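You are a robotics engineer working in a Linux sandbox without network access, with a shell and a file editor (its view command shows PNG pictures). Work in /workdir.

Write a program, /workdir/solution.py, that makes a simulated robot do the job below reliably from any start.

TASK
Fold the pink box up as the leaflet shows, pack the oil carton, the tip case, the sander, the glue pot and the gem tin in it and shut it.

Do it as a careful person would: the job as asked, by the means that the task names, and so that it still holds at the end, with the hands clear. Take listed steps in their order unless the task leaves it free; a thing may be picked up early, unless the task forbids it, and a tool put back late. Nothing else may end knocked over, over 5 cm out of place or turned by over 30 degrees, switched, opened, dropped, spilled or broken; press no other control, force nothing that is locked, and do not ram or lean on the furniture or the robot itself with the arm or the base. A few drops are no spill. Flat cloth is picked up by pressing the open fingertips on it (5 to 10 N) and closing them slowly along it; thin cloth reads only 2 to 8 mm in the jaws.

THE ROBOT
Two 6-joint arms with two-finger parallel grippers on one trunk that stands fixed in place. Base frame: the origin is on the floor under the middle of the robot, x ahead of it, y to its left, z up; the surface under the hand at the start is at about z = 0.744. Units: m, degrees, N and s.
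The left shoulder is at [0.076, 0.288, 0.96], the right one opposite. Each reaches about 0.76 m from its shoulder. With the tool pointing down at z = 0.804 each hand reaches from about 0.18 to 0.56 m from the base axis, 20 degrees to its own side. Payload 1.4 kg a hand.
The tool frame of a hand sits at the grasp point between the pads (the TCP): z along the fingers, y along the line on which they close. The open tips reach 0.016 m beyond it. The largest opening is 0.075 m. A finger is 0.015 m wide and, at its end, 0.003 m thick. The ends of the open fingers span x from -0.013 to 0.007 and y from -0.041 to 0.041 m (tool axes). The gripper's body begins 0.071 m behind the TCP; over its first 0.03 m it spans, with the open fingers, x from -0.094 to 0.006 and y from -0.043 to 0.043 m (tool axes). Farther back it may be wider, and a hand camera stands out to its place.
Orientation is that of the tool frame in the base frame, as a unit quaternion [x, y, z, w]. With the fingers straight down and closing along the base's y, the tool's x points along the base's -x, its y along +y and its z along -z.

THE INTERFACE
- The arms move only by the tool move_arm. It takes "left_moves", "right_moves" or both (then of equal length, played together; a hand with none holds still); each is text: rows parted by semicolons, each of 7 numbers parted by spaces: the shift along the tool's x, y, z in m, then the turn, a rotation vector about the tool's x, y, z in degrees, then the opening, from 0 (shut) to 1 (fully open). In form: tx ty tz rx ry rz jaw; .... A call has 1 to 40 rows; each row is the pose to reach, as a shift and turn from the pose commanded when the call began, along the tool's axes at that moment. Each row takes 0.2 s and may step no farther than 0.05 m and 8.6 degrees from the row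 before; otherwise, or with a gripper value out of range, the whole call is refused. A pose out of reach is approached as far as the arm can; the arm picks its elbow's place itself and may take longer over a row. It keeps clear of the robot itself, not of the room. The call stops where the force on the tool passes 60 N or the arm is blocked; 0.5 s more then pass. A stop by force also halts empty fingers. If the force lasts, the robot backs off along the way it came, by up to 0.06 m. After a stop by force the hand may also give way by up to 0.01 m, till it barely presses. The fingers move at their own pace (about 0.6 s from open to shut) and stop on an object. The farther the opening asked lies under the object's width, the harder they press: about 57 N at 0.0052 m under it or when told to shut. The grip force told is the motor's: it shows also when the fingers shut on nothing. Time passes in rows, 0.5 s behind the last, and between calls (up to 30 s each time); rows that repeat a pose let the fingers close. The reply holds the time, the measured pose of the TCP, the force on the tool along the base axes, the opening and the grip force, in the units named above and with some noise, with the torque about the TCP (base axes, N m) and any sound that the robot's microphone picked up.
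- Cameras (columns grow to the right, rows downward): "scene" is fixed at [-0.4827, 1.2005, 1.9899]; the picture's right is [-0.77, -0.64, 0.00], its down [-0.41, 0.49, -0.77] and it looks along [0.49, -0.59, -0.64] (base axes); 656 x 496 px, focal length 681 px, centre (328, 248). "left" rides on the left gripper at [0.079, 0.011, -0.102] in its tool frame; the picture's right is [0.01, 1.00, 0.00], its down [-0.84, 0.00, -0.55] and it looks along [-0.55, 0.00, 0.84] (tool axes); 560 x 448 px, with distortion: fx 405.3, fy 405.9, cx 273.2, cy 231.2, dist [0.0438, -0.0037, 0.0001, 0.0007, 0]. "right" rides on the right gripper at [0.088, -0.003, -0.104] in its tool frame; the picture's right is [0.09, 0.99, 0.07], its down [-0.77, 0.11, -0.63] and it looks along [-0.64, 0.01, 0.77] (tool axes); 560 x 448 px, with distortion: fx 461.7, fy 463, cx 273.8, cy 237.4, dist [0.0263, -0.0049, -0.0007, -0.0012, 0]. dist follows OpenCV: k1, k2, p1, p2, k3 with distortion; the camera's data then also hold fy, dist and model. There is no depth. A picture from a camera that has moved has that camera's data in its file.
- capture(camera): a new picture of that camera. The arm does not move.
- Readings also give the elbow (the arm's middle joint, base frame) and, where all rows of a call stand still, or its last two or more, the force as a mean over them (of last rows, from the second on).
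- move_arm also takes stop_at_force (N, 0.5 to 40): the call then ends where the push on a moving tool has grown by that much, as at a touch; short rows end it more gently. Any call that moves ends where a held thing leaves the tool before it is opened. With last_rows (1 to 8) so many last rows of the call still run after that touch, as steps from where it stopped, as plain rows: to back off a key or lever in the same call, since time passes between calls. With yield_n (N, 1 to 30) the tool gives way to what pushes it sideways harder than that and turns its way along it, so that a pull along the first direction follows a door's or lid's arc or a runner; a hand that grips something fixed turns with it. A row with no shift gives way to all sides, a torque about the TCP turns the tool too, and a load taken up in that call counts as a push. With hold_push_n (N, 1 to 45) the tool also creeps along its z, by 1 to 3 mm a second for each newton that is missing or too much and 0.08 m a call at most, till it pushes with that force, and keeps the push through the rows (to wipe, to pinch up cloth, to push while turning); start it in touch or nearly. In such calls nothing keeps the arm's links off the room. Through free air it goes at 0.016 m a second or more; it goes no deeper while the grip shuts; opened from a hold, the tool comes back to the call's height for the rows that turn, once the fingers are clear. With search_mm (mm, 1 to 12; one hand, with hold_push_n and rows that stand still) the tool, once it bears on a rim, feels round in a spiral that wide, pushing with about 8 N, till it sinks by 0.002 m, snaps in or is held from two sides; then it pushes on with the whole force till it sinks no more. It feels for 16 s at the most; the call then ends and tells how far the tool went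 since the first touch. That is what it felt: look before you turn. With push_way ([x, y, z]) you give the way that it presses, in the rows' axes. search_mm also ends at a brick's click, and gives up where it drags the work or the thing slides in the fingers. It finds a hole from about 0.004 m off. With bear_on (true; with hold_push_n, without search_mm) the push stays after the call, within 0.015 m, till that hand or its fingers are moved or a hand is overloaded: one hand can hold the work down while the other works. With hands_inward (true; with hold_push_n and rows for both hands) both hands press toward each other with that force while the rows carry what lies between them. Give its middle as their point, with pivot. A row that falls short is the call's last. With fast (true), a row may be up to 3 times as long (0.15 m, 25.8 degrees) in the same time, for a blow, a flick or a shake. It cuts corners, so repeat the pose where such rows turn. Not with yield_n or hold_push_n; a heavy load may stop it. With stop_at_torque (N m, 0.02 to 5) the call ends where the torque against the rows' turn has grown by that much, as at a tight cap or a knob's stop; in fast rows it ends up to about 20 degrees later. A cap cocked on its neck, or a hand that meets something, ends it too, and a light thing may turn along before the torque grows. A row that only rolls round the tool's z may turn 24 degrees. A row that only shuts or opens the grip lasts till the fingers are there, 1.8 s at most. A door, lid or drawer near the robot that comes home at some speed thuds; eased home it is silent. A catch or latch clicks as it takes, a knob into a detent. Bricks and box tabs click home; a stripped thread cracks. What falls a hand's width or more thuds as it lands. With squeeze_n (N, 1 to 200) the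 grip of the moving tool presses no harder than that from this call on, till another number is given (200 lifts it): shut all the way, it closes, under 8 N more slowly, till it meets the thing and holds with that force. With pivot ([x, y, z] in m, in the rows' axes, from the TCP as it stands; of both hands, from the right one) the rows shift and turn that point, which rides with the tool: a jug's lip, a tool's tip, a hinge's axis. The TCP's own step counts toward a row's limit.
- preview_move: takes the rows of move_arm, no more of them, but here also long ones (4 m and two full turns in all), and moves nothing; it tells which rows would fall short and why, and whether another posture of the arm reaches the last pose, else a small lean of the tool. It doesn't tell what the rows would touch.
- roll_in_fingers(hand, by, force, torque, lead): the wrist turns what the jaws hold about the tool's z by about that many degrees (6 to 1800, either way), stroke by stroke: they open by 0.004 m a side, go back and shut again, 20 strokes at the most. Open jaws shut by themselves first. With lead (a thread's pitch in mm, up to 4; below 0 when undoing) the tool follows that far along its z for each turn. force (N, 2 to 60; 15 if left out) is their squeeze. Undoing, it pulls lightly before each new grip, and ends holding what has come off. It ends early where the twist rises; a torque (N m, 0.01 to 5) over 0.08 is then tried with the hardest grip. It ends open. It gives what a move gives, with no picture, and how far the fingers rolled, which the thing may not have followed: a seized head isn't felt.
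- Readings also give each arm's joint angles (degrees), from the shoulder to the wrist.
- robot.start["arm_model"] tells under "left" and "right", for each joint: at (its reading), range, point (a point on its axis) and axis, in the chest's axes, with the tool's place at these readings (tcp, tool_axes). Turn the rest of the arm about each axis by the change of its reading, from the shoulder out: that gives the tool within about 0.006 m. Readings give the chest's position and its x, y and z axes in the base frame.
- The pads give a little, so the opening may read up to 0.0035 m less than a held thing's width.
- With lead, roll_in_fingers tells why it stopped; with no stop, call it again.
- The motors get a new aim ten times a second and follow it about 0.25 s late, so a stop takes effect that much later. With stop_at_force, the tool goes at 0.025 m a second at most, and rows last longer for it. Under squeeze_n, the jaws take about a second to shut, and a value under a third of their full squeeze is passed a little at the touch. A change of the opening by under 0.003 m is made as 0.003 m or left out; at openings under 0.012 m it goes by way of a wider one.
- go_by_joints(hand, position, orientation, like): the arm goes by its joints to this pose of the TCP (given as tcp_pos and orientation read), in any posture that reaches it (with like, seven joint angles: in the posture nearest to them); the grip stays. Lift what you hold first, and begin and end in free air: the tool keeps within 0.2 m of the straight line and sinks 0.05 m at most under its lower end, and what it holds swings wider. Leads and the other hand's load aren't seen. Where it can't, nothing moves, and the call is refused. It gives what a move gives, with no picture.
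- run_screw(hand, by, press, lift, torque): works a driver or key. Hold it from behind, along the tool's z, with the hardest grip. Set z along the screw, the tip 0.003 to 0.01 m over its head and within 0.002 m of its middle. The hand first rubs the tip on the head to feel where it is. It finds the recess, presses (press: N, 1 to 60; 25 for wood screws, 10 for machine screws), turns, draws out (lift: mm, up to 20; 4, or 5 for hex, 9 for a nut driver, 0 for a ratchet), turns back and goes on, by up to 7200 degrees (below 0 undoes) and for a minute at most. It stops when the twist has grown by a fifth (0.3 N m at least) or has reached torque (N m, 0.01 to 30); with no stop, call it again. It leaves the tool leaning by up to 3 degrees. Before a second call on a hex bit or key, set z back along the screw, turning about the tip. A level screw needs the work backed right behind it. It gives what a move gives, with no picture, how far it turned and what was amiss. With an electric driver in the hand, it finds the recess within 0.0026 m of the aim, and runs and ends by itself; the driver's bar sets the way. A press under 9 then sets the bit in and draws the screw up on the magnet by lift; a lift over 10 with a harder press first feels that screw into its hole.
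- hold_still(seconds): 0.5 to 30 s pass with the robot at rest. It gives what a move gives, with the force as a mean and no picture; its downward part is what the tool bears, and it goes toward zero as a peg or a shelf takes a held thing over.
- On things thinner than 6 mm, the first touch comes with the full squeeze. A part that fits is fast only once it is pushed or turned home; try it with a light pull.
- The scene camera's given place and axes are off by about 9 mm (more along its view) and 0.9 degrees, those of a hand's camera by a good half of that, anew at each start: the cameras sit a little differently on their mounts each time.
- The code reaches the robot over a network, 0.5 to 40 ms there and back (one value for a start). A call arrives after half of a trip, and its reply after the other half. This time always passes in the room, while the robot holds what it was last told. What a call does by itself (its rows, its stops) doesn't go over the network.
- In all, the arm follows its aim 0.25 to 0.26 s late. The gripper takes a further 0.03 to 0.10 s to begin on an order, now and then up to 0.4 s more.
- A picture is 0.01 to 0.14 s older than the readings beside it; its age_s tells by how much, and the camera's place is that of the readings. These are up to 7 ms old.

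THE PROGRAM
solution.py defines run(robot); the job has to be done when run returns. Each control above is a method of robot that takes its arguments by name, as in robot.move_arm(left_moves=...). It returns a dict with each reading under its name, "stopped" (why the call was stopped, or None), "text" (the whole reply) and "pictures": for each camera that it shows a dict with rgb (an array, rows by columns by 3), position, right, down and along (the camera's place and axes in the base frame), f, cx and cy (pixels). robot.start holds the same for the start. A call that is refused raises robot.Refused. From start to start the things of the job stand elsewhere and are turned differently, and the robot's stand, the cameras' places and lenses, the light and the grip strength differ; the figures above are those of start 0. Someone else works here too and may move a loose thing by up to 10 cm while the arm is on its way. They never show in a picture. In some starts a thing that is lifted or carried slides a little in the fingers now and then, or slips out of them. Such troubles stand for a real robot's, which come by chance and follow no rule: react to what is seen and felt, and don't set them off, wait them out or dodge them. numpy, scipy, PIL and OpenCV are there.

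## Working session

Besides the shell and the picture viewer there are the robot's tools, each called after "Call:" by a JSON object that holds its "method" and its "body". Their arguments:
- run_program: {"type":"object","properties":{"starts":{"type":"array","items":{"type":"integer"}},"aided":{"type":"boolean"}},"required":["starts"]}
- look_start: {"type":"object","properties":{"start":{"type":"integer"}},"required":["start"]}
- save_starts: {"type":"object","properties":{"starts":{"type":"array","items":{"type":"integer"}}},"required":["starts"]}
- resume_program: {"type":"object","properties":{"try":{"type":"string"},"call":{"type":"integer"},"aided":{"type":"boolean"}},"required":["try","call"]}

Start 0 reads:
t: 0.0
left_tcp_pos: [0.3238, 0.0789, 0.9576]
left_orientation: [0.001, 1.0, -0.005, 0.001]
left_contact_force: [-0.1, 0.2, -0.8]
left_ft_torque: [0.0, -0.02, 0.03]
left_gripper_width: 0.075
left_grip_force: 0.0
left_joint angles: [35.5, 23.5, 0.0, 81.2, 74.8, 89.6, 35.4]
left_elbow: [0.162, 0.227, 1.202]
right_tcp_pos: [0.3523, -0.2609, 0.957]
right_orientation: [0.0, 1.0, 0.003, 0.003]
right_contact_force: [-0.5, -0.2, 0.0]
right_ft_torque: [0.02, 0.01, -0.04]
right_gripper_width: 0.075
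right_grip_force: 0.2
right_joint angles: [6.5, 14.4, 0.0, 93.4, 71.8, 89.7, 6.5]
right_elbow: [0.1448, -0.2899, 1.2159]
chest position: [0.0, 0.0, 0.96]
chest axes: [[1.0, 0.0, 0.0], [0.0, 1.0, 0.0], [0.0, 0.0, 1.0]]
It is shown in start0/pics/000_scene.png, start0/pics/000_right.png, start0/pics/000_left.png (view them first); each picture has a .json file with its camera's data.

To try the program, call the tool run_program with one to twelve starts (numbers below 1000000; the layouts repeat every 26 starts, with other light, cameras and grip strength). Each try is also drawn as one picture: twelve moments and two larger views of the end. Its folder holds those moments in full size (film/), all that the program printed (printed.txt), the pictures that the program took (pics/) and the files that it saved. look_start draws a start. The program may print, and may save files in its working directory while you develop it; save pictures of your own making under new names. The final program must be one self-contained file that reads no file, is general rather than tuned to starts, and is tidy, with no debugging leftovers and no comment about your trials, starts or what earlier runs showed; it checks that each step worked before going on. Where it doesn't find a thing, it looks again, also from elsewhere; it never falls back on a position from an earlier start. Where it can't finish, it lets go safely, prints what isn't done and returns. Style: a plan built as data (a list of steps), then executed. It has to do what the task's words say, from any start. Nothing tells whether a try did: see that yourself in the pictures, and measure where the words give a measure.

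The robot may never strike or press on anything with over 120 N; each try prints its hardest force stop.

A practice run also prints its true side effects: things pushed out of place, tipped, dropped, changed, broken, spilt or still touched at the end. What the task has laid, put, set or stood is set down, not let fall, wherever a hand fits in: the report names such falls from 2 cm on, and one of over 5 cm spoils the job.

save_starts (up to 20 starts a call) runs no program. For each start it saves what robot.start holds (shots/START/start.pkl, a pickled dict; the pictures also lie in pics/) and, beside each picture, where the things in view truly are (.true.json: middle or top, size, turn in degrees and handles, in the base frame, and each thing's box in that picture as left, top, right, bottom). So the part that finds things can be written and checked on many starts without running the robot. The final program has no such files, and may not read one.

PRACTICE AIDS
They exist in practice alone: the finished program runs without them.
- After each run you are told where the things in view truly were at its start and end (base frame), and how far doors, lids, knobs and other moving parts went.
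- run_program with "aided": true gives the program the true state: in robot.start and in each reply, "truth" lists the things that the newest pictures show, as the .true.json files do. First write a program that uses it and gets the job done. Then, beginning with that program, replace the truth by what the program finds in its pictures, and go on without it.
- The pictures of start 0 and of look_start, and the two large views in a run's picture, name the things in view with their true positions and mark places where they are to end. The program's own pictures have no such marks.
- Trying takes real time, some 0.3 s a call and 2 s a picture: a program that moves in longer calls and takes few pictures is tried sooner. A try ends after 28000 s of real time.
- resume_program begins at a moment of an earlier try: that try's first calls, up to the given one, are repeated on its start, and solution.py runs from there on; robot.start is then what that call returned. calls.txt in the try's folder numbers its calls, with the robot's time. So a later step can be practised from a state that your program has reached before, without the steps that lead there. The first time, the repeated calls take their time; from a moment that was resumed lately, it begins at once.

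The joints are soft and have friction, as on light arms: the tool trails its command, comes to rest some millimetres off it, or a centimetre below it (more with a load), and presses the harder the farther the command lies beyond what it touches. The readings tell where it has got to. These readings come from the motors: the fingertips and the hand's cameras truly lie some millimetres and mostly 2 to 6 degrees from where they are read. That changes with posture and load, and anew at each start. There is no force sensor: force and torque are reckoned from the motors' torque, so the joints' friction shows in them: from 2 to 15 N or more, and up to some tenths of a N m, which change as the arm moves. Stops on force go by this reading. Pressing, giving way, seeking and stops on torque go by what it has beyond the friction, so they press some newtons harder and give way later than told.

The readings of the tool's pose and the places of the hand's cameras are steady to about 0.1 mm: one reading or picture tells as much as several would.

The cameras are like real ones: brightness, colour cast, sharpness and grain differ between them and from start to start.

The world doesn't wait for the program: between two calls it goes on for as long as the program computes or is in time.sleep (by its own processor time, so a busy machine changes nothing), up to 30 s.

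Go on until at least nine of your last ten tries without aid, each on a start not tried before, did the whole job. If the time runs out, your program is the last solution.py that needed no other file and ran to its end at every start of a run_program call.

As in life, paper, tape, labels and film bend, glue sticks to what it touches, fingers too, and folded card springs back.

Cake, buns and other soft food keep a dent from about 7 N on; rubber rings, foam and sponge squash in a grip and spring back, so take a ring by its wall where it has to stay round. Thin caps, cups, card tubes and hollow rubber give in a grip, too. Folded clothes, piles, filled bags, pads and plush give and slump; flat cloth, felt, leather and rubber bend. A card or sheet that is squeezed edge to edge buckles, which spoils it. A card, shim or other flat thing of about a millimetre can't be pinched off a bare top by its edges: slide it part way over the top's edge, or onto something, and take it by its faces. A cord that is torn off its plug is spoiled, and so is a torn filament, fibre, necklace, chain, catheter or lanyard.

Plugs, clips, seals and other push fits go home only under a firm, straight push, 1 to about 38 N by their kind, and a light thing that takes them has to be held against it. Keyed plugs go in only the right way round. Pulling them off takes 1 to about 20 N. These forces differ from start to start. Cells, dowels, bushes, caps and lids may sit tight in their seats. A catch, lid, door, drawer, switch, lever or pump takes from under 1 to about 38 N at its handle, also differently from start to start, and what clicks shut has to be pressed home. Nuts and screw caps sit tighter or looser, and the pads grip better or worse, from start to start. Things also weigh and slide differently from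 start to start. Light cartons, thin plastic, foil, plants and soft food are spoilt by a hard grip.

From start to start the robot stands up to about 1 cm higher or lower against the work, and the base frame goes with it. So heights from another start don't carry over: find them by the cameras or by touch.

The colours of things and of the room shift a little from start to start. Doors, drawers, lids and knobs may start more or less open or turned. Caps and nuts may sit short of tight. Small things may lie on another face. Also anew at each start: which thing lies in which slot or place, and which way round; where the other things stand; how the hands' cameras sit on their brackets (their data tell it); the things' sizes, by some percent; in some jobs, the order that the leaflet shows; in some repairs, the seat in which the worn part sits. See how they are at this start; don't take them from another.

```bash
cd /workdir; ls -laR . | head -50; cat start0/pics/*.json; nproc; free -g
```

```text
.:
total 16
drwxr-xr-x  4 agent agent 4096 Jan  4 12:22 .
drwxr-xr-x 22 root  root  4096 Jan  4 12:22 ..
drwxr-xr-x  2 agent agent 4096 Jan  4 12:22 pics
drwxr-xr-x  3 agent agent 4096 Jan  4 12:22 start0

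./pics:
total 8
drwxr-xr-x 2 agent agent 4096 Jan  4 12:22 .
drwxr-xr-x 4 agent agent 4096 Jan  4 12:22 ..

./start0:
total 12
drwxr-xr-x 3 agent agent 4096 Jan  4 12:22 .
drwxr-xr-x 4 agent agent 4096 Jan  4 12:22 ..
drwxr-xr-x 2 agent agent 4096 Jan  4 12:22 pics

./start0/pics:
total 1188
drwxr-xr-x 2 agent agent   4096 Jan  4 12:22 .
drwxr-xr-x 3 agent agent   4096 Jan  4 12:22 ..
-rw-r--r-- 1 agent agent    275 Jan  1  1970 000_left.json
-rw-r--r-- 1 agent agent 340209 Jan  1  1970 000_left.png
-rw-r--r-- 1 agent agent    280 Jan  1  1970 000_right.json
-rw-r--r-- 1 agent agent 347638 Jan  1  1970 000_right.png
-rw-r--r-- 1 agent agent    199 Jan  1  1970 000_scene.json
-rw-r--r-- 1 agent agent 502501 Jan  1  1970 000_scene.png
{"position": [0.2445, 0.0897, 1.0596], "right": [-0.0022, 1.0, -0.0096], "down": [0.8369, 0.0072, 0.5473], "along": [0.5473, -0.0068, -0.8369], "f": 405.3, "cx": 273.2, "cy": 231.2, "fy": 405.9, "dist": [0.0438, -0.0037, 0.0001, 0.0007, 0], "model": "radial", "age_s": 0.028}{"position": [0.2644, -0.2655, 1.0606], "right": [-0.0899, 0.9939, -0.0631], "down": [0.7632, 0.1095, 0.6367], "along": [0.6398, 0.0091, -0.7685], "f": 461.7, "cx": 273.8, "cy": 237.4, "fy": 463.0, "dist": [0.0263, -0.0049, -0.0007, -0.0012, 0], "model": "radial", "age_s": 0.049}{"position": [-0.4827, 1.2005, 1.9899], "right": [-0.7651, -0.644, 0.0], "down": [-0.4122, 0.4898, -0.7682], "along": [0.4947, -0.5878, -0.6402], "f": 681.4, "cx": 328.0, "cy": 248.0, "age_s": 0.126}2
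               total        used        free      shared  buff/cache   available
Mem:               3           0           3           0           0           3
Swap:              0           0           0
```

View /workdir/start0/pics/000_scene.png

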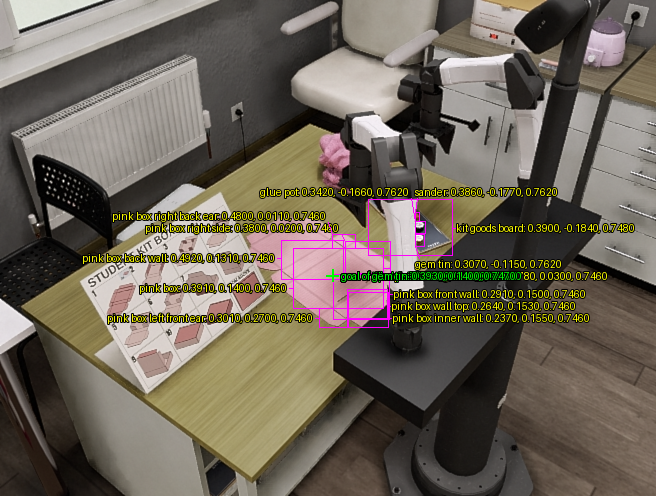

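View /workdir/start0/pics/000_right.png

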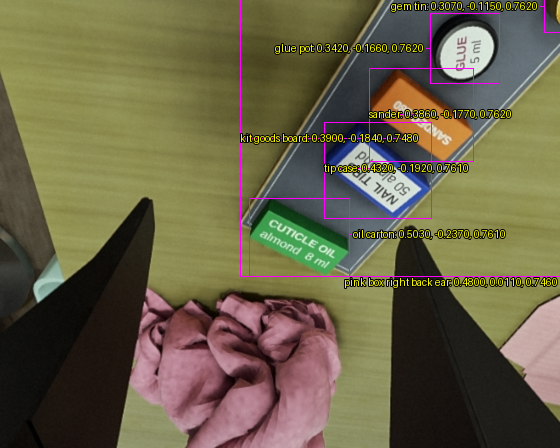

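View /workdir/start0/pics/000_left.png

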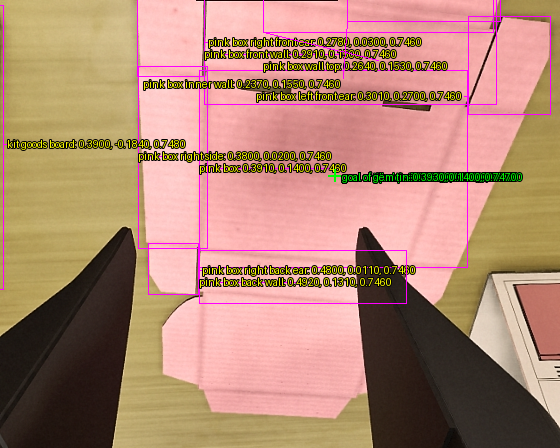

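Call:
{"method": "save_starts", "body": {"starts": [0,1,2,3,4,5,6,7,8,9,10,11,12,13,14,15,16,17,18,19]}}

```text
shots/0: start.pkl, pics/000_scene.true.json, pics/000_right.true.json, pics/000_left.true.json
shots/1: start.pkl, pics/000_scene.true.json, pics/000_right.true.json, pics/000_left.true.json
shots/2: start.pkl, pics/000_scene.true.json, pics/000_right.true.json, pics/000_left.true.json
shots/3: start.pkl, pics/000_scene.true.json, pics/000_right.true.json, pics/000_left.true.json
shots/4: start.pkl, pics/000_scene.true.json, pics/000_right.true.json, pics/000_left.true.json
shots/5: start.pkl, pics/000_scene.true.json, pics/000_right.true.json, pics/000_left.true.json
shots/6: start.pkl, pics/000_scene.true.json, pics/000_right.true.json, pics/000_left.true.json
shots/7: start.pkl, pics/000_scene.true.json, pics/000_right.true.json, pics/000_left.true.json
shots/8: start.pkl, pics/000_scene.true.json, pics/000_right.true.json, pics/000_left.true.json
shots/9: start.pkl, pics/000_scene.true.json, pics/000_right.true.json, pics/000_left.true.json
shots/10: start.pkl, pics/000_scene.true.json, pics/000_right.true.json, pics/000_left.true.json
shots/11: start.pkl, pics/000_scene.true.json, pics/000_right.true.json, pics/000_left.true.json
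shots/12: start.pkl, pics/000_scene.true.json, pics/000_right.true.json, pics/000_left.true.json
shots/13: start.pkl, pics/000_scene.true.json, pics/000_right.true.json, pics/000_left.true.json
shots/14: start.pkl, pics/000_scene.true.json, pics/000_right.true.json, pics/000_left.true.json
shots/15: start.pkl, pics/000_scene.true.json, pics/000_right.true.json, pics/000_left.true.json
shots/16: start.pkl, pics/000_scene.true.json, pics/000_right.true.json, pics/000_left.true.json
shots/17: start.pkl, pics/000_scene.true.json, pics/000_right.true.json, pics/000_left.true.json
shots/18: start.pkl, pics/000_scene.true.json, pics/000_right.true.json, pics/000_left.true.json
shots/19: start.pkl, pics/000_scene.true.json, pics/000_right.true.json, pics/000_left.true.json
```

Call:
{"method": "look_start", "body": {"start": 1}}

```text
t: 0.0
left_tcp_pos: [0.2984, 0.1485, 0.978]
left_orientation: [0.0, 1.0, -0.004, -0.001]
left_contact_force: [1.2, 0.1, 0.1]
left_ft_torque: [-0.01, -0.02, 0.0]
left_gripper_width: 0.0751
left_grip_force: 0.0
left_joint angles: [28.0, 10.4, 0.0, 93.7, 75.7, 89.6, 28.0]
left_elbow: [0.12, 0.2679, 1.2201]
right_tcp_pos: [0.3118, -0.1192, 0.948]
right_orientation: [0.0, 1.0, 0.005, 0.001]
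right_contact_force: [-0.4, -0.7, -0.8]
right_ft_torque: [0.03, 0.01, -0.05]
right_gripper_width: 0.0751
right_grip_force: 0.1
right_joint angles: [31.3, 16.3, 0.0, 93.2, 70.1, 89.6, 31.2]
right_elbow: [0.1401, -0.2509, 1.2132]
chest position: [0.0001, 0.0001, 0.96]
chest axes: [[1.0, -0.0001, 0.0], [0.0001, 1.0, 0.0], [0.0, 0.0, 1.0]]
pictures: runs/002_start1/pics/000_scene.png, runs/002_start1/pics/000_right.png, runs/002_start1/pics/000_left.png
```

```bash
cd /workdir; ls shots/0/pics; cat shots/0/pics/000_scene.true.json; echo; echo; cat shots/0/pics/000_left.true.json; echo; echo; cat shots/0/pics/000_right.true.json; python3 -c "
import pickle
d=pickle.load(open('shots/0/start.pkl','rb'))
for k,v in d.items():
    if k!='pictures': print(k,':',v)
print({k:{a:b for a,b in v.items() if a!='rgb'} for k,v in d['pictures'].items()})
"; python3 -V; pip list 2>/dev/null
```

```text
000_left.json
000_left.png
000_left.true.json
000_right.json
000_right.png
000_right.true.json
000_scene.json
000_scene.png
000_scene.true.json
{"time_s": 0.0, "things": [{"name": "pink box", "centre": [0.391, 0.14, 0.746], "size": [0.193, 0.153, 0.003], "yaw": -95.0, "tilt": 0, "foot_top_z": [0.744, 0.747], "box": [293, 248, 383, 308]}, {"name": "oil carton", "centre": [0.503, -0.237, 0.761], "size": [0.074, 0.032, 0.017], "yaw": 67.0, "tilt": 0, "foot_top_z": [0.753, 0.77]}, {"name": "pink box inside", "top": [0.393, 0.14, 0.747], "size": [0.166, 0.116], "yaw": -95.0}, {"name": "tip case", "centre": [0.432, -0.192, 0.761], "size": [0.071, 0.035, 0.016], "yaw": -121.0, "tilt": 0, "foot_top_z": [0.753, 0.769]}, {"name": "sander", "centre": [0.386, -0.177, 0.762], "size": [0.064, 0.026, 0.019], "yaw": -115.0, "tilt": 0, "foot_top_z": [0.753, 0.772], "box": [415, 212, 419, 221]}, {"name": "glue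 pot", "centre": [0.342, -0.166, 0.762], "size": [0.035, 0.035, 0.018], "yaw": -162.0, "tilt": 0, "foot_top_z": [0.753, 0.771], "box": [415, 221, 425, 233]}, {"name": "gem tin", "centre": [0.307, -0.115, 0.762], "size": [0.032, 0.032, 0.018], "yaw": 36.0, "tilt": 0, "foot_top_z": [0.753, 0.771], "box": [415, 234, 424, 246]}, {"name": "pink box right front ear", "centre": [0.278, 0.03, 0.746], "handles": [[0.256, 0.037, 0.746]], "moves": "turns", "axis": [0.1, 1.0, 0.0], "pivot": [0.307, 0.027, 0.746], "now": -0.0, "shut_open": [90.0, 0.0], "box": [383, 268, 390, 276]}, {"name": "pink box front wall", "centre": [0.291, 0.15, 0.746], "moves": "turns", "axis": [0.1, 1.0, 0.0], "pivot": [0.315, 0.148, 0.746], "now": -0.0, "shut_open": [90.0, 0.0], "box": [333, 274, 389, 319]}, {"name": "pink box right side", "centre": [0.38, 0.02, 0.746], "moves": "turns", "axis": [-1.0, 0.1, 0.0], "pivot": [0.382, 0.044, 0.746], "now": 0.0, "shut_open": [90.0, 0.0], "box": [345, 241, 390, 273]}, {"name": "kit goods board", "centre": [0.39, -0.184, 0.748], "size": [0.112, 0.289, 0.009], "yaw": -111.0, "tilt": 0, "foot_top_z": [0.744, 0.753], "box": [368, 199, 452, 255]}, {"name": "pink box wall top", "centre": [0.264, 0.153, 0.746], "moves": "turns", "axis": [0.1, 1.0, 0.0], "pivot": [0.267, 0.152, 0.746], "now": -0.0, "shut_open": [90.0, 0.0], "box": [347, 289, 387, 318]}, {"name": "pink box inner wall", "centre": [0.237, 0.155, 0.746], "handles": [[0.221, 0.157, 0.746]], "moves": "turns", "axis": [0.1, 1.0, 0.0], "pivot": [0.261, 0.153, 0.746], "now": 0.0, "shut_open": [90.0, 0.0], "box": [348, 292, 388, 327]}, {"name": "pink box right back ear", "centre": [0.48, 0.011, 0.746], "handles": [[0.5, 0.013, 0.746]], "moves": "turns", "axis": [-0.1, -1.0, 0.0], "pivot": [0.453, 0.013, 0.746], "now":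 0.0, "shut_open": [90.0, 0.0], "box": [332, 234, 355, 248]}, {"name": "pink box back wall", "centre": [0.492, 0.131, 0.746], "moves": "turns", "axis": [-0.1, -1.0, 0.0], "pivot": [0.468, 0.133, 0.746], "now": -0.0, "shut_open": [90.0, 0.0], "box": [281, 240, 343, 279]}, {"name": "pink box left front ear", "centre": [0.301, 0.27, 0.746], "handles": [[0.277, 0.263, 0.746]], "moves": "turns", "axis": [0.1, 1.0, 0.0], "pivot": [0.33, 0.268, 0.746], "now": -0.0, "shut_open": [90.0, 0.0], "box": [319, 308, 347, 327]}]}

{"time_s": 0.0, "things": [{"name": "pink box", "centre": [0.391, 0.14, 0.746], "size": [0.193, 0.153, 0.003], "yaw": -95.0, "tilt": 0, "foot_top_z": [0.744, 0.747], "box": [199, 70, 467, 267]}, {"name": "oil carton", "centre": [0.503, -0.237, 0.761], "size": [0.074, 0.032, 0.017], "yaw": 67.0, "tilt": 0, "foot_top_z": [0.753, 0.77]}, {"name": "pink box inside", "top": [0.393, 0.14, 0.747], "size": [0.166, 0.116], "yaw": -95.0}, {"name": "tip case", "centre": [0.432, -0.192, 0.761], "size": [0.071, 0.035, 0.016], "yaw": -121.0, "tilt": 0, "foot_top_z": [0.753, 0.769]}, {"name": "sander", "centre": [0.386, -0.177, 0.762], "size": [0.064, 0.026, 0.019], "yaw": -115.0, "tilt": 0, "foot_top_z": [0.753, 0.772]}, {"name": "glue pot", "centre": [0.342, -0.166, 0.762], "size": [0.035, 0.035, 0.018], "yaw": -162.0, "tilt": 0, "foot_top_z": [0.753, 0.771]}, {"name": "gem tin", "centre": [0.307, -0.115, 0.762], "size": [0.032, 0.032, 0.018], "yaw": 36.0, "tilt": 0, "foot_top_z": [0.753, 0.771]}, {"name": "pink box right front ear", "centre": [0.278, 0.03, 0.746], "handles": [[0.256, 0.037, 0.746]], "moves": "turns", "axis": [0.1, 1.0, 0.0], "pivot": [0.307, 0.027, 0.746], "now": -0.0, "shut_open": [90.0, 0.0], "box": [137, -1, 204, 76]}, {"name": "pink box front wall", "centre":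 [0.291, 0.15, 0.746], "moves": "turns", "axis": [0.1, 1.0, 0.0], "pivot": [0.315, 0.148, 0.746], "now": -0.0, "shut_open": [90.0, 0.0], "box": [204, -3, 496, 104]}, {"name": "pink box right side", "centre": [0.38, 0.02, 0.746], "moves": "turns", "axis": [-1.0, 0.1, 0.0], "pivot": [0.382, 0.044, 0.746], "now": 0.0, "shut_open": [90.0, 0.0], "box": [138, 66, 207, 248]}, {"name": "kit goods board", "centre": [0.39, -0.184, 0.748], "size": [0.112, 0.289, 0.009], "yaw": -111.0, "tilt": 0, "foot_top_z": [0.744, 0.753], "box": [-22, 5, 3, 289]}, {"name": "pink box wall top", "centre": [0.264, 0.153, 0.746], "moves": "turns", "axis": [0.1, 1.0, 0.0], "pivot": [0.267, 0.152, 0.746], "now": -0.0, "shut_open": [90.0, 0.0], "box": [263, -2, 493, 32]}, {"name": "pink box inner wall", "centre": [0.237, 0.155, 0.746], "handles": [[0.221, 0.157, 0.746]], "moves": "turns", "axis": [0.1, 1.0, 0.0], "pivot": [0.261, 0.153, 0.746], "now": 0.0, "shut_open": [90.0, 0.0], "box": [347, -3, 500, 21]}, {"name": "pink box right back ear", "centre": [0.48, 0.011, 0.746], "handles": [[0.5, 0.013, 0.746]], "moves": "turns", "axis": [-0.1, -1.0, 0.0], "pivot": [0.453, 0.013, 0.746], "now": 0.0, "shut_open": [90.0, 0.0], "box": [148, 243, 198, 294]}, {"name": "pink box back wall", "centre": [0.492, 0.131, 0.746], "moves": "turns", "axis": [-0.1, -1.0, 0.0], "pivot": [0.468, 0.133, 0.746], "now": -0.0, "shut_open": [90.0, 0.0], "box": [199, 250, 406, 303]}, {"name": "pink box left front ear", "centre": [0.301, 0.27, 0.746], "handles": [[0.277, 0.263, 0.746]], "moves": "turns", "axis": [0.1, 1.0, 0.0], "pivot": [0.33, 0.268, 0.746], "now": -0.0, "shut_open": [90.0, 0.0], "box": [468, 16, 550, 114]}]}

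{"time_s": 0.0, "things": [{"name": "pink box", "centre": [0.391, 0.14, 0.746], "size": [0.193, 0.153, 0.003], "yaw": -95.0, "tilt": 0, "foot_top_z": [0.744, 0.747]}, {"name": "oil carton", "centre": [0.503, -0.237, 0.761], "size": [0.074, 0.032, 0.017], "yaw": 67.0, "tilt": 0, "foot_top_z": [0.753, 0.77], "box": [249, 198, 349, 276]}, {"name": "pink box inside", "top": [0.393, 0.14, 0.747], "size": [0.166, 0.116], "yaw": -95.0}, {"name": "tip case", "centre": [0.432, -0.192, 0.761], "size": [0.071, 0.035, 0.016], "yaw": -121.0, "tilt": 0, "foot_top_z": [0.753, 0.769], "box": [324, 122, 431, 218]}, {"name": "sander", "centre": [0.386, -0.177, 0.762], "size": [0.064, 0.026, 0.019], "yaw": -115.0, "tilt": 0, "foot_top_z": [0.753, 0.772], "box": [369, 68, 473, 161]}, {"name": "glue pot", "centre": [0.342, -0.166, 0.762], "size": [0.035, 0.035, 0.018], "yaw": -162.0, "tilt": 0, "foot_top_z": [0.753, 0.771], "box": [430, 13, 499, 83]}, {"name": "gem tin", "centre": [0.307, -0.115, 0.762], "size": [0.032, 0.032, 0.018], "yaw": 36.0, "tilt": 0, "foot_top_z": [0.753, 0.771], "box": [544, -4, 576, 32]}, {"name": "pink box right front ear", "centre": [0.278, 0.03, 0.746], "handles": [[0.256, 0.037, 0.746]], "moves": "turns", "axis": [0.1, 1.0, 0.0], "pivot": [0.307, 0.027, 0.746], "now": -0.0, "shut_open": [90.0, 0.0]}, {"name": "pink box front wall", "centre": [0.291, 0.15, 0.746], "moves": "turns", "axis": [0.1, 1.0, 0.0], "pivot": [0.315, 0.148, 0.746], "now": -0.0, "shut_open": [90.0, 0.0]}, {"name": "pink box right side", "centre": [0.38, 0.02, 0.746], "moves": "turns", "axis": [-1.0, 0.1, 0.0], "pivot": [0.382, 0.044, 0.746], "now": 0.0, "shut_open": [90.0, 0.0]}, {"name": "kit goods board", "centre": [0.39, -0.184, 0.748], "size": [0.112, 0.289, 0.009], "yaw": -111.0, "tilt":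 0, "foot_top_z": [0.744, 0.753], "box": [240, -4, 576, 276]}, {"name": "pink box wall top", "centre": [0.264, 0.153, 0.746], "moves": "turns", "axis": [0.1, 1.0, 0.0], "pivot": [0.267, 0.152, 0.746], "now": -0.0, "shut_open": [90.0, 0.0]}, {"name": "pink box inner wall", "centre": [0.237, 0.155, 0.746], "handles": [[0.221, 0.157, 0.746]], "moves": "turns", "axis": [0.1, 1.0, 0.0], "pivot": [0.261, 0.153, 0.746], "now": 0.0, "shut_open": [90.0, 0.0]}, {"name": "pink box right back ear", "centre": [0.48, 0.011, 0.746], "handles": [[0.5, 0.013, 0.746]], "moves": "turns", "axis": [-0.1, -1.0, 0.0], "pivot": [0.453, 0.013, 0.746], "now": 0.0, "shut_open": [90.0, 0.0], "box": [569, 249, 574, 272]}, {"name": "pink box back wall", "centre": [0.492, 0.131, 0.746], "moves": "turns", "axis": [-0.1, -1.0, 0.0], "pivot": [0.468, 0.133, 0.746], "now": -0.0, "shut_open": [90.0, 0.0]}, {"name": "pink box left front ear", "centre": [0.301, 0.27, 0.746], "handles": [[0.277, 0.263, 0.746]], "moves": "turns", "axis": [0.1, 1.0, 0.0], "pivot": [0.33, 0.268, 0.746], "now": -0.0, "shut_open": [90.0, 0.0]}]}stopped : None
text : t: 0.0
left_tcp_pos: [0.3238, 0.0789, 0.9576]
left_orientation: [0.001, 1.0, -0.005, 0.001]
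left_contact_force: [-0.1, 0.2, -0.8]
left_ft_torque: [0.0, -0.02, 0.03]
left_gripper_width: 0.075
left_grip_force: 0.0
left_joint angles: [35.5, 23.5, 0.0, 81.2, 74.8, 89.6, 35.4]
left_elbow: [0.162, 0.227, 1.202]
right_tcp_pos: [0.3523, -0.2609, 0.957]
right_orientation: [0.0, 1.0, 0.003, 0.003]
right_contact_force: [-0.5, -0.2, 0.0]
right_ft_torque: [0.02, 0.01, -0.04]
right_gripper_width: 0.075
right_grip_force: 0.2
right_joint angles: [6.5, 14.4, 0.0, 93.4, 71.8, 89.7, 6.5]
right_elbow: [0.1448, -0.2899, 1.2159]
chest position: [0.0, 0.0, 0.96]
chest axes: [[1.0, 0.0, 0.0], [0.0, 1.0, 0.0], [0.0, 0.0, 1.0]]
t : 0.0
left_tcp_pos : [0.3238, 0.0789, 0.9576]
left_orientation : [0.001, 1.0, -0.005, 0.001]
left_contact_force : [-0.1, 0.2, -0.8]
left_ft_torque : [0.0, -0.02, 0.03]
left_gripper_width : 0.075
left_grip_force : 0.0
left_joint angles : [35.5, 23.5, 0.0, 81.2, 74.8, 89.6, 35.4]
left_elbow : [0.162, 0.227, 1.202]
right_tcp_pos : [0.3523, -0.2609, 0.957]
right_orientation : [0.0, 1.0, 0.003, 0.003]
right_contact_force : [-0.5, -0.2, 0.0]
right_ft_torque : [0.02, 0.01, -0.04]
right_gripper_width : 0.075
right_grip_force : 0.2
right_joint angles : [6.5, 14.4, 0.0, 93.4, 71.8, 89.7, 6.5]
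right_elbow : [0.1448, -0.2899, 1.2159]
chest position : [0.0, 0.0, 0.96]
chest axes : [[1.0, 0.0, 0.0], [0.0, 1.0, 0.0], [0.0, 0.0, 1.0]]
arm_model : {'left': {'at': [35.5, 23.49, 0.0, 81.21, 74.84, 89.57, 35.36], 'range': [[-148.0, 173.0], [-88.0, 118.0], [0.0, 0.0], [2.0, 175.0], [-88.0, 88.0], [2.0, 178.0], [-118.0, 118.0]], 'point': [[0.06, 0.3, -0.0409], [0.0763, 0.2884, 0.0], [0.0763, 0.2884, 0.0], [0.1619, 0.2272, 0.2421], [0.3673, 0.0808, 0.238], [0.3999, 0.0575, 0.1643], [0.3678, 0.0801, 0.1287]], 'axis': [[0.0, 0.0, -1.0], [0.5807, 0.8141, 0.0], [0.0, 0.0, 0.0], [0.5807, 0.8141, 0.0], [0.5807, 0.8141, 0.0], [0.8141, -0.5807, 0.0081], [-0.0022, 0.0109, 0.9999]], 'slides': [False, False, False, False, False, False, False], 'tcp': [0.3241, 0.0788, -0.0024], 'tool_axes': [[-1.0, 0.0024, -0.0022], [0.0025, 0.9999, -0.0109], [0.0022, -0.0109, -0.9999]]}, 'right': {'at': [6.51, 14.44, 0.0, 93.44, 71.81, 89.72, 6.55], 'range': [[-148.0, 173.0], [-88.0, 118.0], [0.0, 0.0], [2.0, 175.0], [-88.0, 88.0], [2.0, 178.0], [-118.0, 118.0]], 'point': [[0.06, -0.3, -0.0409], [0.0799, -0.2977, 0.0], [0.0799, -0.2977, 0.0], [0.1453, -0.2902, 0.2557], [0.3952, -0.2617, 0.2375], [0.4349, -0.2572, 0.1637], [0.3958, -0.2615, 0.1282]], 'axis': [[0.0, 0.0, 1.0], [-0.1134, 0.9936, 0.0], [0.0, 0.0, 0.0], [-0.1134, 0.9936, 0.0], [-0.1134, 0.9936, 0.0], [-0.9935, -0.1134, -0.0054], [0.0048, 0.0054, -1.0]], 'slides': [False, False, False, False, False, False, False], 'tcp': [0.3524, -0.2608, -0.003], 'tool_axes': [[-1.0, 0.0006, -0.0048], [0.0006, 1.0, 0.0054], [0.0048, 0.0054, -1.0]]}}
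{'scene': {'position': array([-0.4827,  1.2005,  1.9899]), 'right': array([-0.7651, -0.644 ,  0.    ]), 'down': array([-0.4122,  0.4898, -0.7682]), 'along': array([ 0.4947, -0.5878, -0.6402]), 'f': 681.4, 'cx': 328.0, 'cy': 248.0, 'age_s': 0.126}, 'right': {'position': array([ 0.2644, -0.2655,  1.0606]), 'right': array([-0.0899,  0.9939, -0.0631]), 'down': array([0.7632, 0.1095, 0.6367]), 'along': array([ 0.6398,  0.0091, -0.7685]), 'f': 461.7, 'cx': 273.8, 'cy': 237.4, 'fy': 463.0, 'dist': array([ 0.0263, -0.0049, -0.0007, -0.0012,  0.    ]), 'model': 'radial', 'age_s': 0.049}, 'left': {'position': array([0.2445, 0.0897, 1.0596]), 'right': array([-0.0022,  1.    , -0.0096]), 'down': array([0.8369, 0.0072, 0.5473]), 'along': array([ 0.5473, -0.0068, -0.8369]), 'f': 405.3, 'cx': 273.2, 'cy': 231.2, 'fy': 405.9, 'dist': array([ 0.0438, -0.0037,  0.0001,  0.0007,  0.    ]), 'model': 'radial', 'age_s': 0.028}}
Python 3.13.15
```

Call:
{"method": "save_starts", "body": {"starts": [20,21,22,23,24,25]}}

```text
shots/20: start.pkl, pics/000_scene.true.json, pics/000_right.true.json, pics/000_left.true.json
shots/21: start.pkl, pics/000_scene.true.json, pics/000_right.true.json, pics/000_left.true.json
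shots/22: start.pkl, pics/000_scene.true.json, pics/000_right.true.json, pics/000_left.true.json
shots/23: start.pkl, pics/000_scene.true.json, pics/000_right.true.json, pics/000_left.true.json
shots/24: start.pkl, pics/000_scene.true.json, pics/000_right.true.json, pics/000_left.true.json
shots/25: start.pkl, pics/000_scene.true.json, pics/000_right.true.json, pics/000_left.true.json
```

```bash
cd /workdir; mkdir -p tmp; python3 -c "
import numpy,scipy,cv2,PIL
print(numpy.__version__,scipy.__version__,cv2.__version__,PIL.__version__)
try:
    import matplotlib; print('mpl')
except Exception as e: print(e)
try:
    import mujoco; print('mujoco')
except Exception as e: print(e)
"
cat > tmp/summ.py <<'E'
import json,pickle,numpy as np
from PIL import Image
for s in range(26):
    T={}
    for c in ['scene','left','right']:
        for t in json.load(open(f'shots/{s}/pics/000_{c}.true.json'))['things']: T[t['name']]=t
    d=pickle.load(open(f'shots/{s}/start.pkl','rb'))
    b=T['pink box']; k=T.get('kit goods board')
    print(s,b['centre'],b['size'],b['yaw'],'board',k and (k['centre'],k['size'],k['yaw']))
    print('    ',[(n[:3],T[n]['centre'][:2],T[n]['size'],T[n]['yaw']) for n in ['oil carton','tip case','sander','glue pot','gem tin']])
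names=set()
for s in range(26):
    for c in ['scene','left','right']:
        for t in json.load(open(f'shots/{s}/pics/000_{c}.true.json'))['things']: names.add(t['name'])
print(names)
for k in range(3):
    W=Image.new('RGB',(656*3,496*3))
    for i in range(9):
        s=k*9+i
        if s<26:
            d=pickle.load(open(f'shots/{s}/start.pkl','rb'))
            W.paste(Image.fromarray(d['pictures']['scene']['rgb']),(656*(i%3),496*(i//3)))
    W.save(f'tmp/scenes{k}.png')
d=pickle.load(open(f'shots/0/start.pkl','rb'))
Image.fromarray(d['pictures']['scene']['rgb']).crop((60,170,460,410)).resize((1600,960),Image.LANCZOS).save('tmp/a.png')
E
python3 tmp/summ.py
```

```text
2.3.5 1.16.1 4.12.0 12.3.0
No module named 'matplotlib'
mujoco
0 [0.391, 0.14, 0.746] [0.193, 0.153, 0.003] -95.0 board ([0.39, -0.184, 0.748], [0.112, 0.289, 0.009], -111.0)
     [('oil', [0.503, -0.237], [0.074, 0.032, 0.017], 67.0), ('tip', [0.432, -0.192], [0.071, 0.035, 0.016], -121.0), ('san', [0.386, -0.177], [0.064, 0.026, 0.019], -115.0), ('glu', [0.342, -0.166], [0.035, 0.035, 0.018], -162.0), ('gem', [0.307, -0.115], [0.032, 0.032, 0.018], 36.0)]
1 [0.333, 0.212, 0.737] [0.193, 0.153, 0.003] -83.0 board ([0.342, -0.15, 0.74], [0.122, 0.322, 0.009], -167.0)
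     [('oil', [0.372, -0.28], [0.065, 0.028, 0.018], 167.0), ('tip', [0.372, -0.196], [0.067, 0.034, 0.017], 22.0), ('san', [0.341, -0.145], [0.061, 0.025, 0.019], 166.0), ('glu', [0.308, -0.063], [0.035, 0.035, 0.016], 83.0), ('gem', [0.335, -0.012], [0.037, 0.037, 0.018], -73.0)]
2 [0.451, 0.2, 0.741] [0.193, 0.153, 0.003] -82.0 board ([0.461, -0.094, 0.744], [0.115, 0.307, 0.009], 76.0)
     [('oil', [0.339, -0.073], [0.07, 0.03, 0.017], -93.0), ('tip', [0.419, -0.074], [0.071, 0.036, 0.016], -98.0), ('san', [0.466, -0.109], [0.061, 0.025, 0.017], 50.0), ('glu', [0.517, -0.117], [0.035, 0.035, 0.018], -18.0), ('gem', [0.552, -0.155], [0.032, 0.032, 0.017], -85.0)]
3 [0.432, 0.185, 0.749] [0.193, 0.153, 0.003] -98.0 board None
     [('oil', [0.475, -0.04], [0.07, 0.03, 0.018], 128.0), ('tip', [0.459, -0.105], [0.072, 0.036, 0.016], -27.0), ('san', [0.418, -0.153], [0.057, 0.024, 0.019], 137.0), ('glu', [0.398, -0.2], [0.032, 0.032, 0.016], -120.0), ('gem', [0.329, -0.201], [0.035, 0.035, 0.016], 180.0)]
4 [0.387, 0.178, 0.734] [0.193, 0.153, 0.003] -101.0 board None
     [('oil', [0.349, -0.235], [0.074, 0.032, 0.018], -8.0), ('tip', [0.342, -0.169], [0.07, 0.035, 0.017], -158.0), ('san', [0.351, -0.109], [0.056, 0.024, 0.018], -19.0), ('glu', [0.385, -0.033], [0.033, 0.033, 0.016], 23.0), ('gem', [0.33, -0.059], [0.032, 0.032, 0.018], -121.0)]
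5 [0.463, 0.114, 0.742] [0.193, 0.153, 0.003] -84.0 board ([0.445, -0.178, 0.745], [0.112, 0.285, 0.008], -130.0)
     [('oil', [0.548, -0.236], [0.065, 0.028, 0.018], 41.0), ('tip', [0.488, -0.221], [0.068, 0.034, 0.015], -121.0), ('san', [0.447, -0.2], [0.065, 0.027, 0.019], 60.0), ('glu', [0.396, -0.16], [0.033, 0.033, 0.016], 28.0), ('gem', [0.372, -0.09], [0.036, 0.036, 0.016], 9.0)]
6 [0.398, 0.118, 0.749] [0.193, 0.153, 0.003] -105.0 board ([0.363, -0.219, 0.753], [0.119, 0.31, 0.01], -51.0)
     [('oil', [0.387, -0.199], [0.075, 0.032, 0.018], -55.0), ('tip', [0.44, -0.146], [0.068, 0.034, 0.017], -24.0), ('san', [0.358, -0.243], [0.062, 0.026, 0.018], -49.0), ('glu', [0.333, -0.284], [0.035, 0.035, 0.017], 0.0), ('gem', [0.237, -0.274], [0.037, 0.037, 0.018], 65.0)]
7 [0.393, 0.118, 0.743] [0.193, 0.153, 0.003] -94.0 board ([0.37, -0.194, 0.746], [0.121, 0.277, 0.01], -163.0)
     [('oil', [0.419, -0.286], [0.067, 0.029, 0.019], 7.0), ('tip', [0.385, -0.242], [0.072, 0.036, 0.017], 12.0), ('san', [0.383, -0.169], [0.056, 0.023, 0.018], -157.0), ('glu', [0.345, -0.136], [0.033, 0.033, 0.017], 142.0), ('gem', [0.349, -0.086], [0.032, 0.032, 0.017], -23.0)]
8 [0.391, 0.229, 0.749] [0.193, 0.153, 0.003] -79.0 board None
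     [('oil', [0.375, 0.027], [0.072, 0.031, 0.019], -145.0), ('tip', [0.417, -0.021], [0.064, 0.032, 0.017], -160.0), ('san', [0.464, -0.09], [0.063, 0.026, 0.017], -126.0), ('glu', [0.533, -0.086], [0.032, 0.032, 0.017], 135.0), ('gem', [0.513, -0.15], [0.033, 0.033, 0.017], 76.0)]
9 [0.435, 0.111, 0.733] [0.193, 0.153, 0.003] -93.0 board None
     [('oil', [0.59, -0.158], [0.066, 0.028, 0.019], 111.0), ('tip', [0.511, -0.152], [0.064, 0.032, 0.017], 88.0), ('san', [0.46, -0.131], [0.056, 0.023, 0.017], 105.0), ('glu', [0.414, -0.155], [0.037, 0.037, 0.017], -68.0), ('gem', [0.382, -0.063], [0.032, 0.032, 0.017], -90.0)]
10 [0.38, 0.153, 0.738] [0.193, 0.153, 0.003] -79.0 board None
     [('oil', [0.572, -0.078], [0.072, 0.031, 0.017], 77.0), ('tip', [0.512, -0.09], [0.069, 0.035, 0.015], 87.0), ('san', [0.446, -0.109], [0.057, 0.024, 0.017], -120.0), ('glu', [0.375, -0.122], [0.032, 0.032, 0.016], -83.0), ('gem', [0.345, -0.063], [0.034, 0.034, 0.018], 113.0)]
11 [0.395, 0.171, 0.739] [0.193, 0.153, 0.003] -84.0 board ([0.447, -0.052, 0.742], [0.128, 0.321, 0.009], -89.0)
     [('oil', [0.435, -0.043], [0.066, 0.028, 0.017], 101.0), ('tip', [0.494, -0.051], [0.073, 0.037, 0.016], -64.0), ('san', [0.552, -0.029], [0.063, 0.026, 0.019], 148.0), ('glu', [0.333, -0.014], [0.036, 0.036, 0.016], -30.0), ('gem', [0.384, -0.095], [0.034, 0.034, 0.016], -144.0)]
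12 [0.446, 0.083, 0.738] [0.193, 0.153, 0.003] -95.0 board ([0.487, -0.193, 0.741], [0.122, 0.28, 0.009], -88.0)
     [('oil', [0.59, -0.176], [0.071, 0.03, 0.017], -69.0), ('tip', [0.539, -0.201], [0.069, 0.035, 0.015], -83.0), ('san', [0.47, -0.169], [0.063, 0.026, 0.018], -65.0), ('glu', [0.375, -0.158], [0.036, 0.036, 0.018], 157.0), ('gem', [0.417, -0.234], [0.032, 0.032, 0.018], -136.0)]
13 [0.435, 0.23, 0.75] [0.193, 0.153, 0.003] -12.0 board None
     [('oil', [0.592, -0.161], [0.071, 0.031, 0.017], 64.0), ('tip', [0.533, -0.151], [0.065, 0.032, 0.015], 48.0), ('san', [0.501, -0.097], [0.062, 0.026, 0.017], 57.0), ('glu', [0.429, -0.122], [0.033, 0.033, 0.016], -1.0), ('gem', [0.426, -0.069], [0.036, 0.036, 0.017], 41.0)]
14 [0.344, 0.039, 0.741] [0.193, 0.153, 0.003] -70.0 board None
     [('oil', [0.525, -0.221], [0.071, 0.031, 0.019], 98.0), ('tip', [0.445, -0.227], [0.071, 0.036, 0.016], 77.0), ('san', [0.388, -0.248], [0.064, 0.026, 0.017], 76.0), ('glu', [0.331, -0.256], [0.036, 0.036, 0.016], 170.0), ('gem', [0.293, -0.224], [0.037, 0.037, 0.017], -115.0)]
15 [0.407, 0.054, 0.741] [0.193, 0.153, 0.003] -92.0 board ([0.444, -0.285, 0.744], [0.118, 0.313, 0.009], -131.0)
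     [('oil', [0.534, -0.373], [0.072, 0.031, 0.017], 80.0), ('tip', [0.472, -0.321], [0.064, 0.032, 0.015], 96.0), ('san', [0.426, -0.288], [0.063, 0.026, 0.017], 80.0), ('glu', [0.368, -0.253], [0.036, 0.036, 0.018], 171.0), ('gem', [0.367, -0.18], [0.037, 0.037, 0.018], -13.0)]
16 [0.443, 0.248, 0.735] [0.193, 0.153, 0.003] -100.0 board ([0.435, -0.109, 0.738], [0.124, 0.309, 0.009], -17.0)Traceback (most recent call last):
  File "/workdir/tmp/summ.py", line 10, in <module>
    print('    ',[(n[:3],T[n]['centre'][:2],T[n]['size'],T[n]['yaw']) for n in ['oil carton','tip case','sander','glue pot','gem tin']])
                         ~^^^
KeyError: 'gem tin'
```

View /workdir/tmp/a.png

```text
The path /workdir/tmp/a.png does not exist. Please provide a valid path.
```

View /workdir/tmp/scenes0.png

```text
The path /workdir/tmp/scenes0.png does not exist. Please provide a valid path.
```

```bash
cd /workdir; sed -i "s/for n in \['oil carton','tip case','sander','glue pot','gem tin'\]\]/for n in ['oil carton','tip case','sander','glue pot','gem tin'] if n in T]/" tmp/summ.py; python3 tmp/summ.py | tail -22
```

```text
     [('oil', [0.534, -0.373], [0.072, 0.031, 0.017], 80.0), ('tip', [0.472, -0.321], [0.064, 0.032, 0.015], 96.0), ('san', [0.426, -0.288], [0.063, 0.026, 0.017], 80.0), ('glu', [0.368, -0.253], [0.036, 0.036, 0.018], 171.0), ('gem', [0.367, -0.18], [0.037, 0.037, 0.018], -13.0)]
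16 [0.443, 0.248, 0.735] [0.193, 0.153, 0.003] -100.0 board ([0.435, -0.109, 0.738], [0.124, 0.309, 0.009], -17.0)
     [('oil', [0.475, 0.006], [0.07, 0.03, 0.019], 3.0), ('tip', [0.451, -0.056], [0.067, 0.034, 0.015], 158.0), ('san', [0.409, -0.113], [0.056, 0.023, 0.018], -175.0), ('glu', [0.366, -0.218], [0.033, 0.033, 0.016], -100.0)]
17 [0.422, 0.049, 0.739] [0.193, 0.153, 0.003] -132.0 board ([0.361, -0.268, 0.742], [0.129, 0.317, 0.009], -152.0)
     [('oil', [0.434, -0.371], [0.065, 0.028, 0.019], 170.0), ('tip', [0.403, -0.318], [0.071, 0.036, 0.016], 20.0), ('san', [0.375, -0.247], [0.065, 0.027, 0.019], 11.0), ('glu', [0.316, -0.201], [0.035, 0.035, 0.017], -33.0), ('gem', [0.351, -0.139], [0.034, 0.034, 0.018], -28.0)]
18 [0.424, 0.253, 0.744] [0.193, 0.153, 0.003] -100.0 board ([0.515, -0.09, 0.748], [0.125, 0.288, 0.009], -81.0)
     [('oil', [0.626, -0.046], [0.07, 0.03, 0.018], 86.0), ('tip', [0.578, -0.075], [0.066, 0.033, 0.015], -89.0), ('san', [0.507, -0.103], [0.056, 0.023, 0.017], -74.0), ('glu', [0.402, -0.1], [0.037, 0.037, 0.017], -8.0), ('gem', [0.463, -0.101], [0.034, 0.034, 0.017], -28.0)]
19 [0.429, 0.233, 0.75] [0.193, 0.153, 0.003] -97.0 board ([0.336, -0.085, 0.753], [0.118, 0.315, 0.008], -172.0)
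     [('oil', [0.347, -0.2], [0.069, 0.03, 0.019], -154.0), ('tip', [0.357, -0.143], [0.072, 0.036, 0.015], -156.0), ('san', [0.335, -0.08], [0.062, 0.026, 0.019], -149.0), ('glu', [0.322, 0.02], [0.035, 0.035, 0.016], -42.0), ('gem', [0.31, -0.029], [0.032, 0.032, 0.017], -172.0)]
20 [0.435, 0.09, 0.737] [0.193, 0.153, 0.003] -7.0 board ([0.429, -0.256, 0.741], [0.124, 0.304, 0.01], -146.0)
     [('oil', [0.505, -0.335], [0.073, 0.031, 0.018], 31.0), ('tip', [0.46, -0.302], [0.072, 0.036, 0.016], -134.0), ('san', [0.438, -0.253], [0.064, 0.027, 0.019], -125.0), ('glu', [0.372, -0.139], [0.034, 0.034, 0.018], 21.0), ('gem', [0.363, -0.2], [0.034, 0.034, 0.018], 162.0)]
21 [0.35, 0.134, 0.748] [0.193, 0.153, 0.003] -102.0 board ([0.399, -0.213, 0.751], [0.128, 0.31, 0.009], -8.0)
     [('oil', [0.406, -0.096], [0.068, 0.029, 0.017], -7.0), ('tip', [0.407, -0.158], [0.067, 0.033, 0.017], -146.0), ('san', [0.387, -0.217], [0.06, 0.025, 0.019], -27.0), ('glu', [0.408, -0.293], [0.033, 0.033, 0.016], 178.0), ('gem', [0.348, -0.339], [0.035, 0.035, 0.018], 11.0)]
22 [0.478, 0.217, 0.734] [0.193, 0.153, 0.003] -90.0 board ([0.516, -0.001, 0.737], [0.115, 0.303, 0.009], -88.0)
     [('oil', [0.571, -0.018], [0.068, 0.029, 0.019], 103.0), ('tip', [0.633, -0.009], [0.066, 0.033, 0.016], -90.0), ('san', [0.498, -0.004], [0.059, 0.025, 0.018], -69.0), ('glu', [0.382, 0.022], [0.033, 0.033, 0.017], 91.0), ('gem', [0.436, -0.002], [0.032, 0.032, 0.016], -61.0)]
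23 [0.378, 0.195, 0.743] [0.193, 0.153, 0.003] -90.0 board ([0.469, -0.105, 0.746], [0.121, 0.299, 0.009], -1.0)
     [('oil', [0.448, -0.096], [0.068, 0.029, 0.017], -19.0), ('tip', [0.476, -0.049], [0.07, 0.035, 0.017], 174.0), ('san', [0.483, 0.014], [0.064, 0.027, 0.018], 16.0), ('glu', [0.426, -0.236], [0.036, 0.036, 0.017], 151.0), ('gem', [0.474, -0.175], [0.032, 0.032, 0.018], -121.0)]
24 [0.48, 0.114, 0.736] [0.193, 0.153, 0.003] -12.0 board ([0.535, -0.205, 0.74], [0.112, 0.312, 0.009], 81.0)
     [('oil', [0.548, -0.192], [0.069, 0.03, 0.019], -83.0), ('tip', [0.491, -0.188], [0.07, 0.035, 0.017], -94.0), ('san', [0.412, -0.202], [0.061, 0.025, 0.017], 72.0), ('glu', [0.654, -0.244], [0.032, 0.032, 0.018], -99.0), ('gem', [0.6, -0.213], [0.033, 0.033, 0.016], 163.0)]
25 [0.384, 0.107, 0.751] [0.193, 0.153, 0.003] -110.0 board None
     [('oil', [0.499, -0.302], [0.065, 0.028, 0.018], -154.0), ('tip', [0.487, -0.241], [0.07, 0.035, 0.015], -162.0), ('san', [0.462, -0.17], [0.065, 0.027, 0.017], -160.0), ('glu', [0.554, -0.331], [0.035, 0.035, 0.018], 168.0), ('gem', [0.534, -0.384], [0.032, 0.032, 0.016], 85.0)]
{'oil carton', 'pink box left back ear', 'sander', 'pink box', 'tip case', 'pink box inside', 'gem tin', 'pink box front wall', 'glue pot', 'pink box back wall', 'pink box right side', 'pink box left side', 'kit goods board', 'pink box left lid wing', 'pink box inner wall', 'pink box right front ear', 'pink box left front ear', 'pink box wall top', 'pink box right back ear'}
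```

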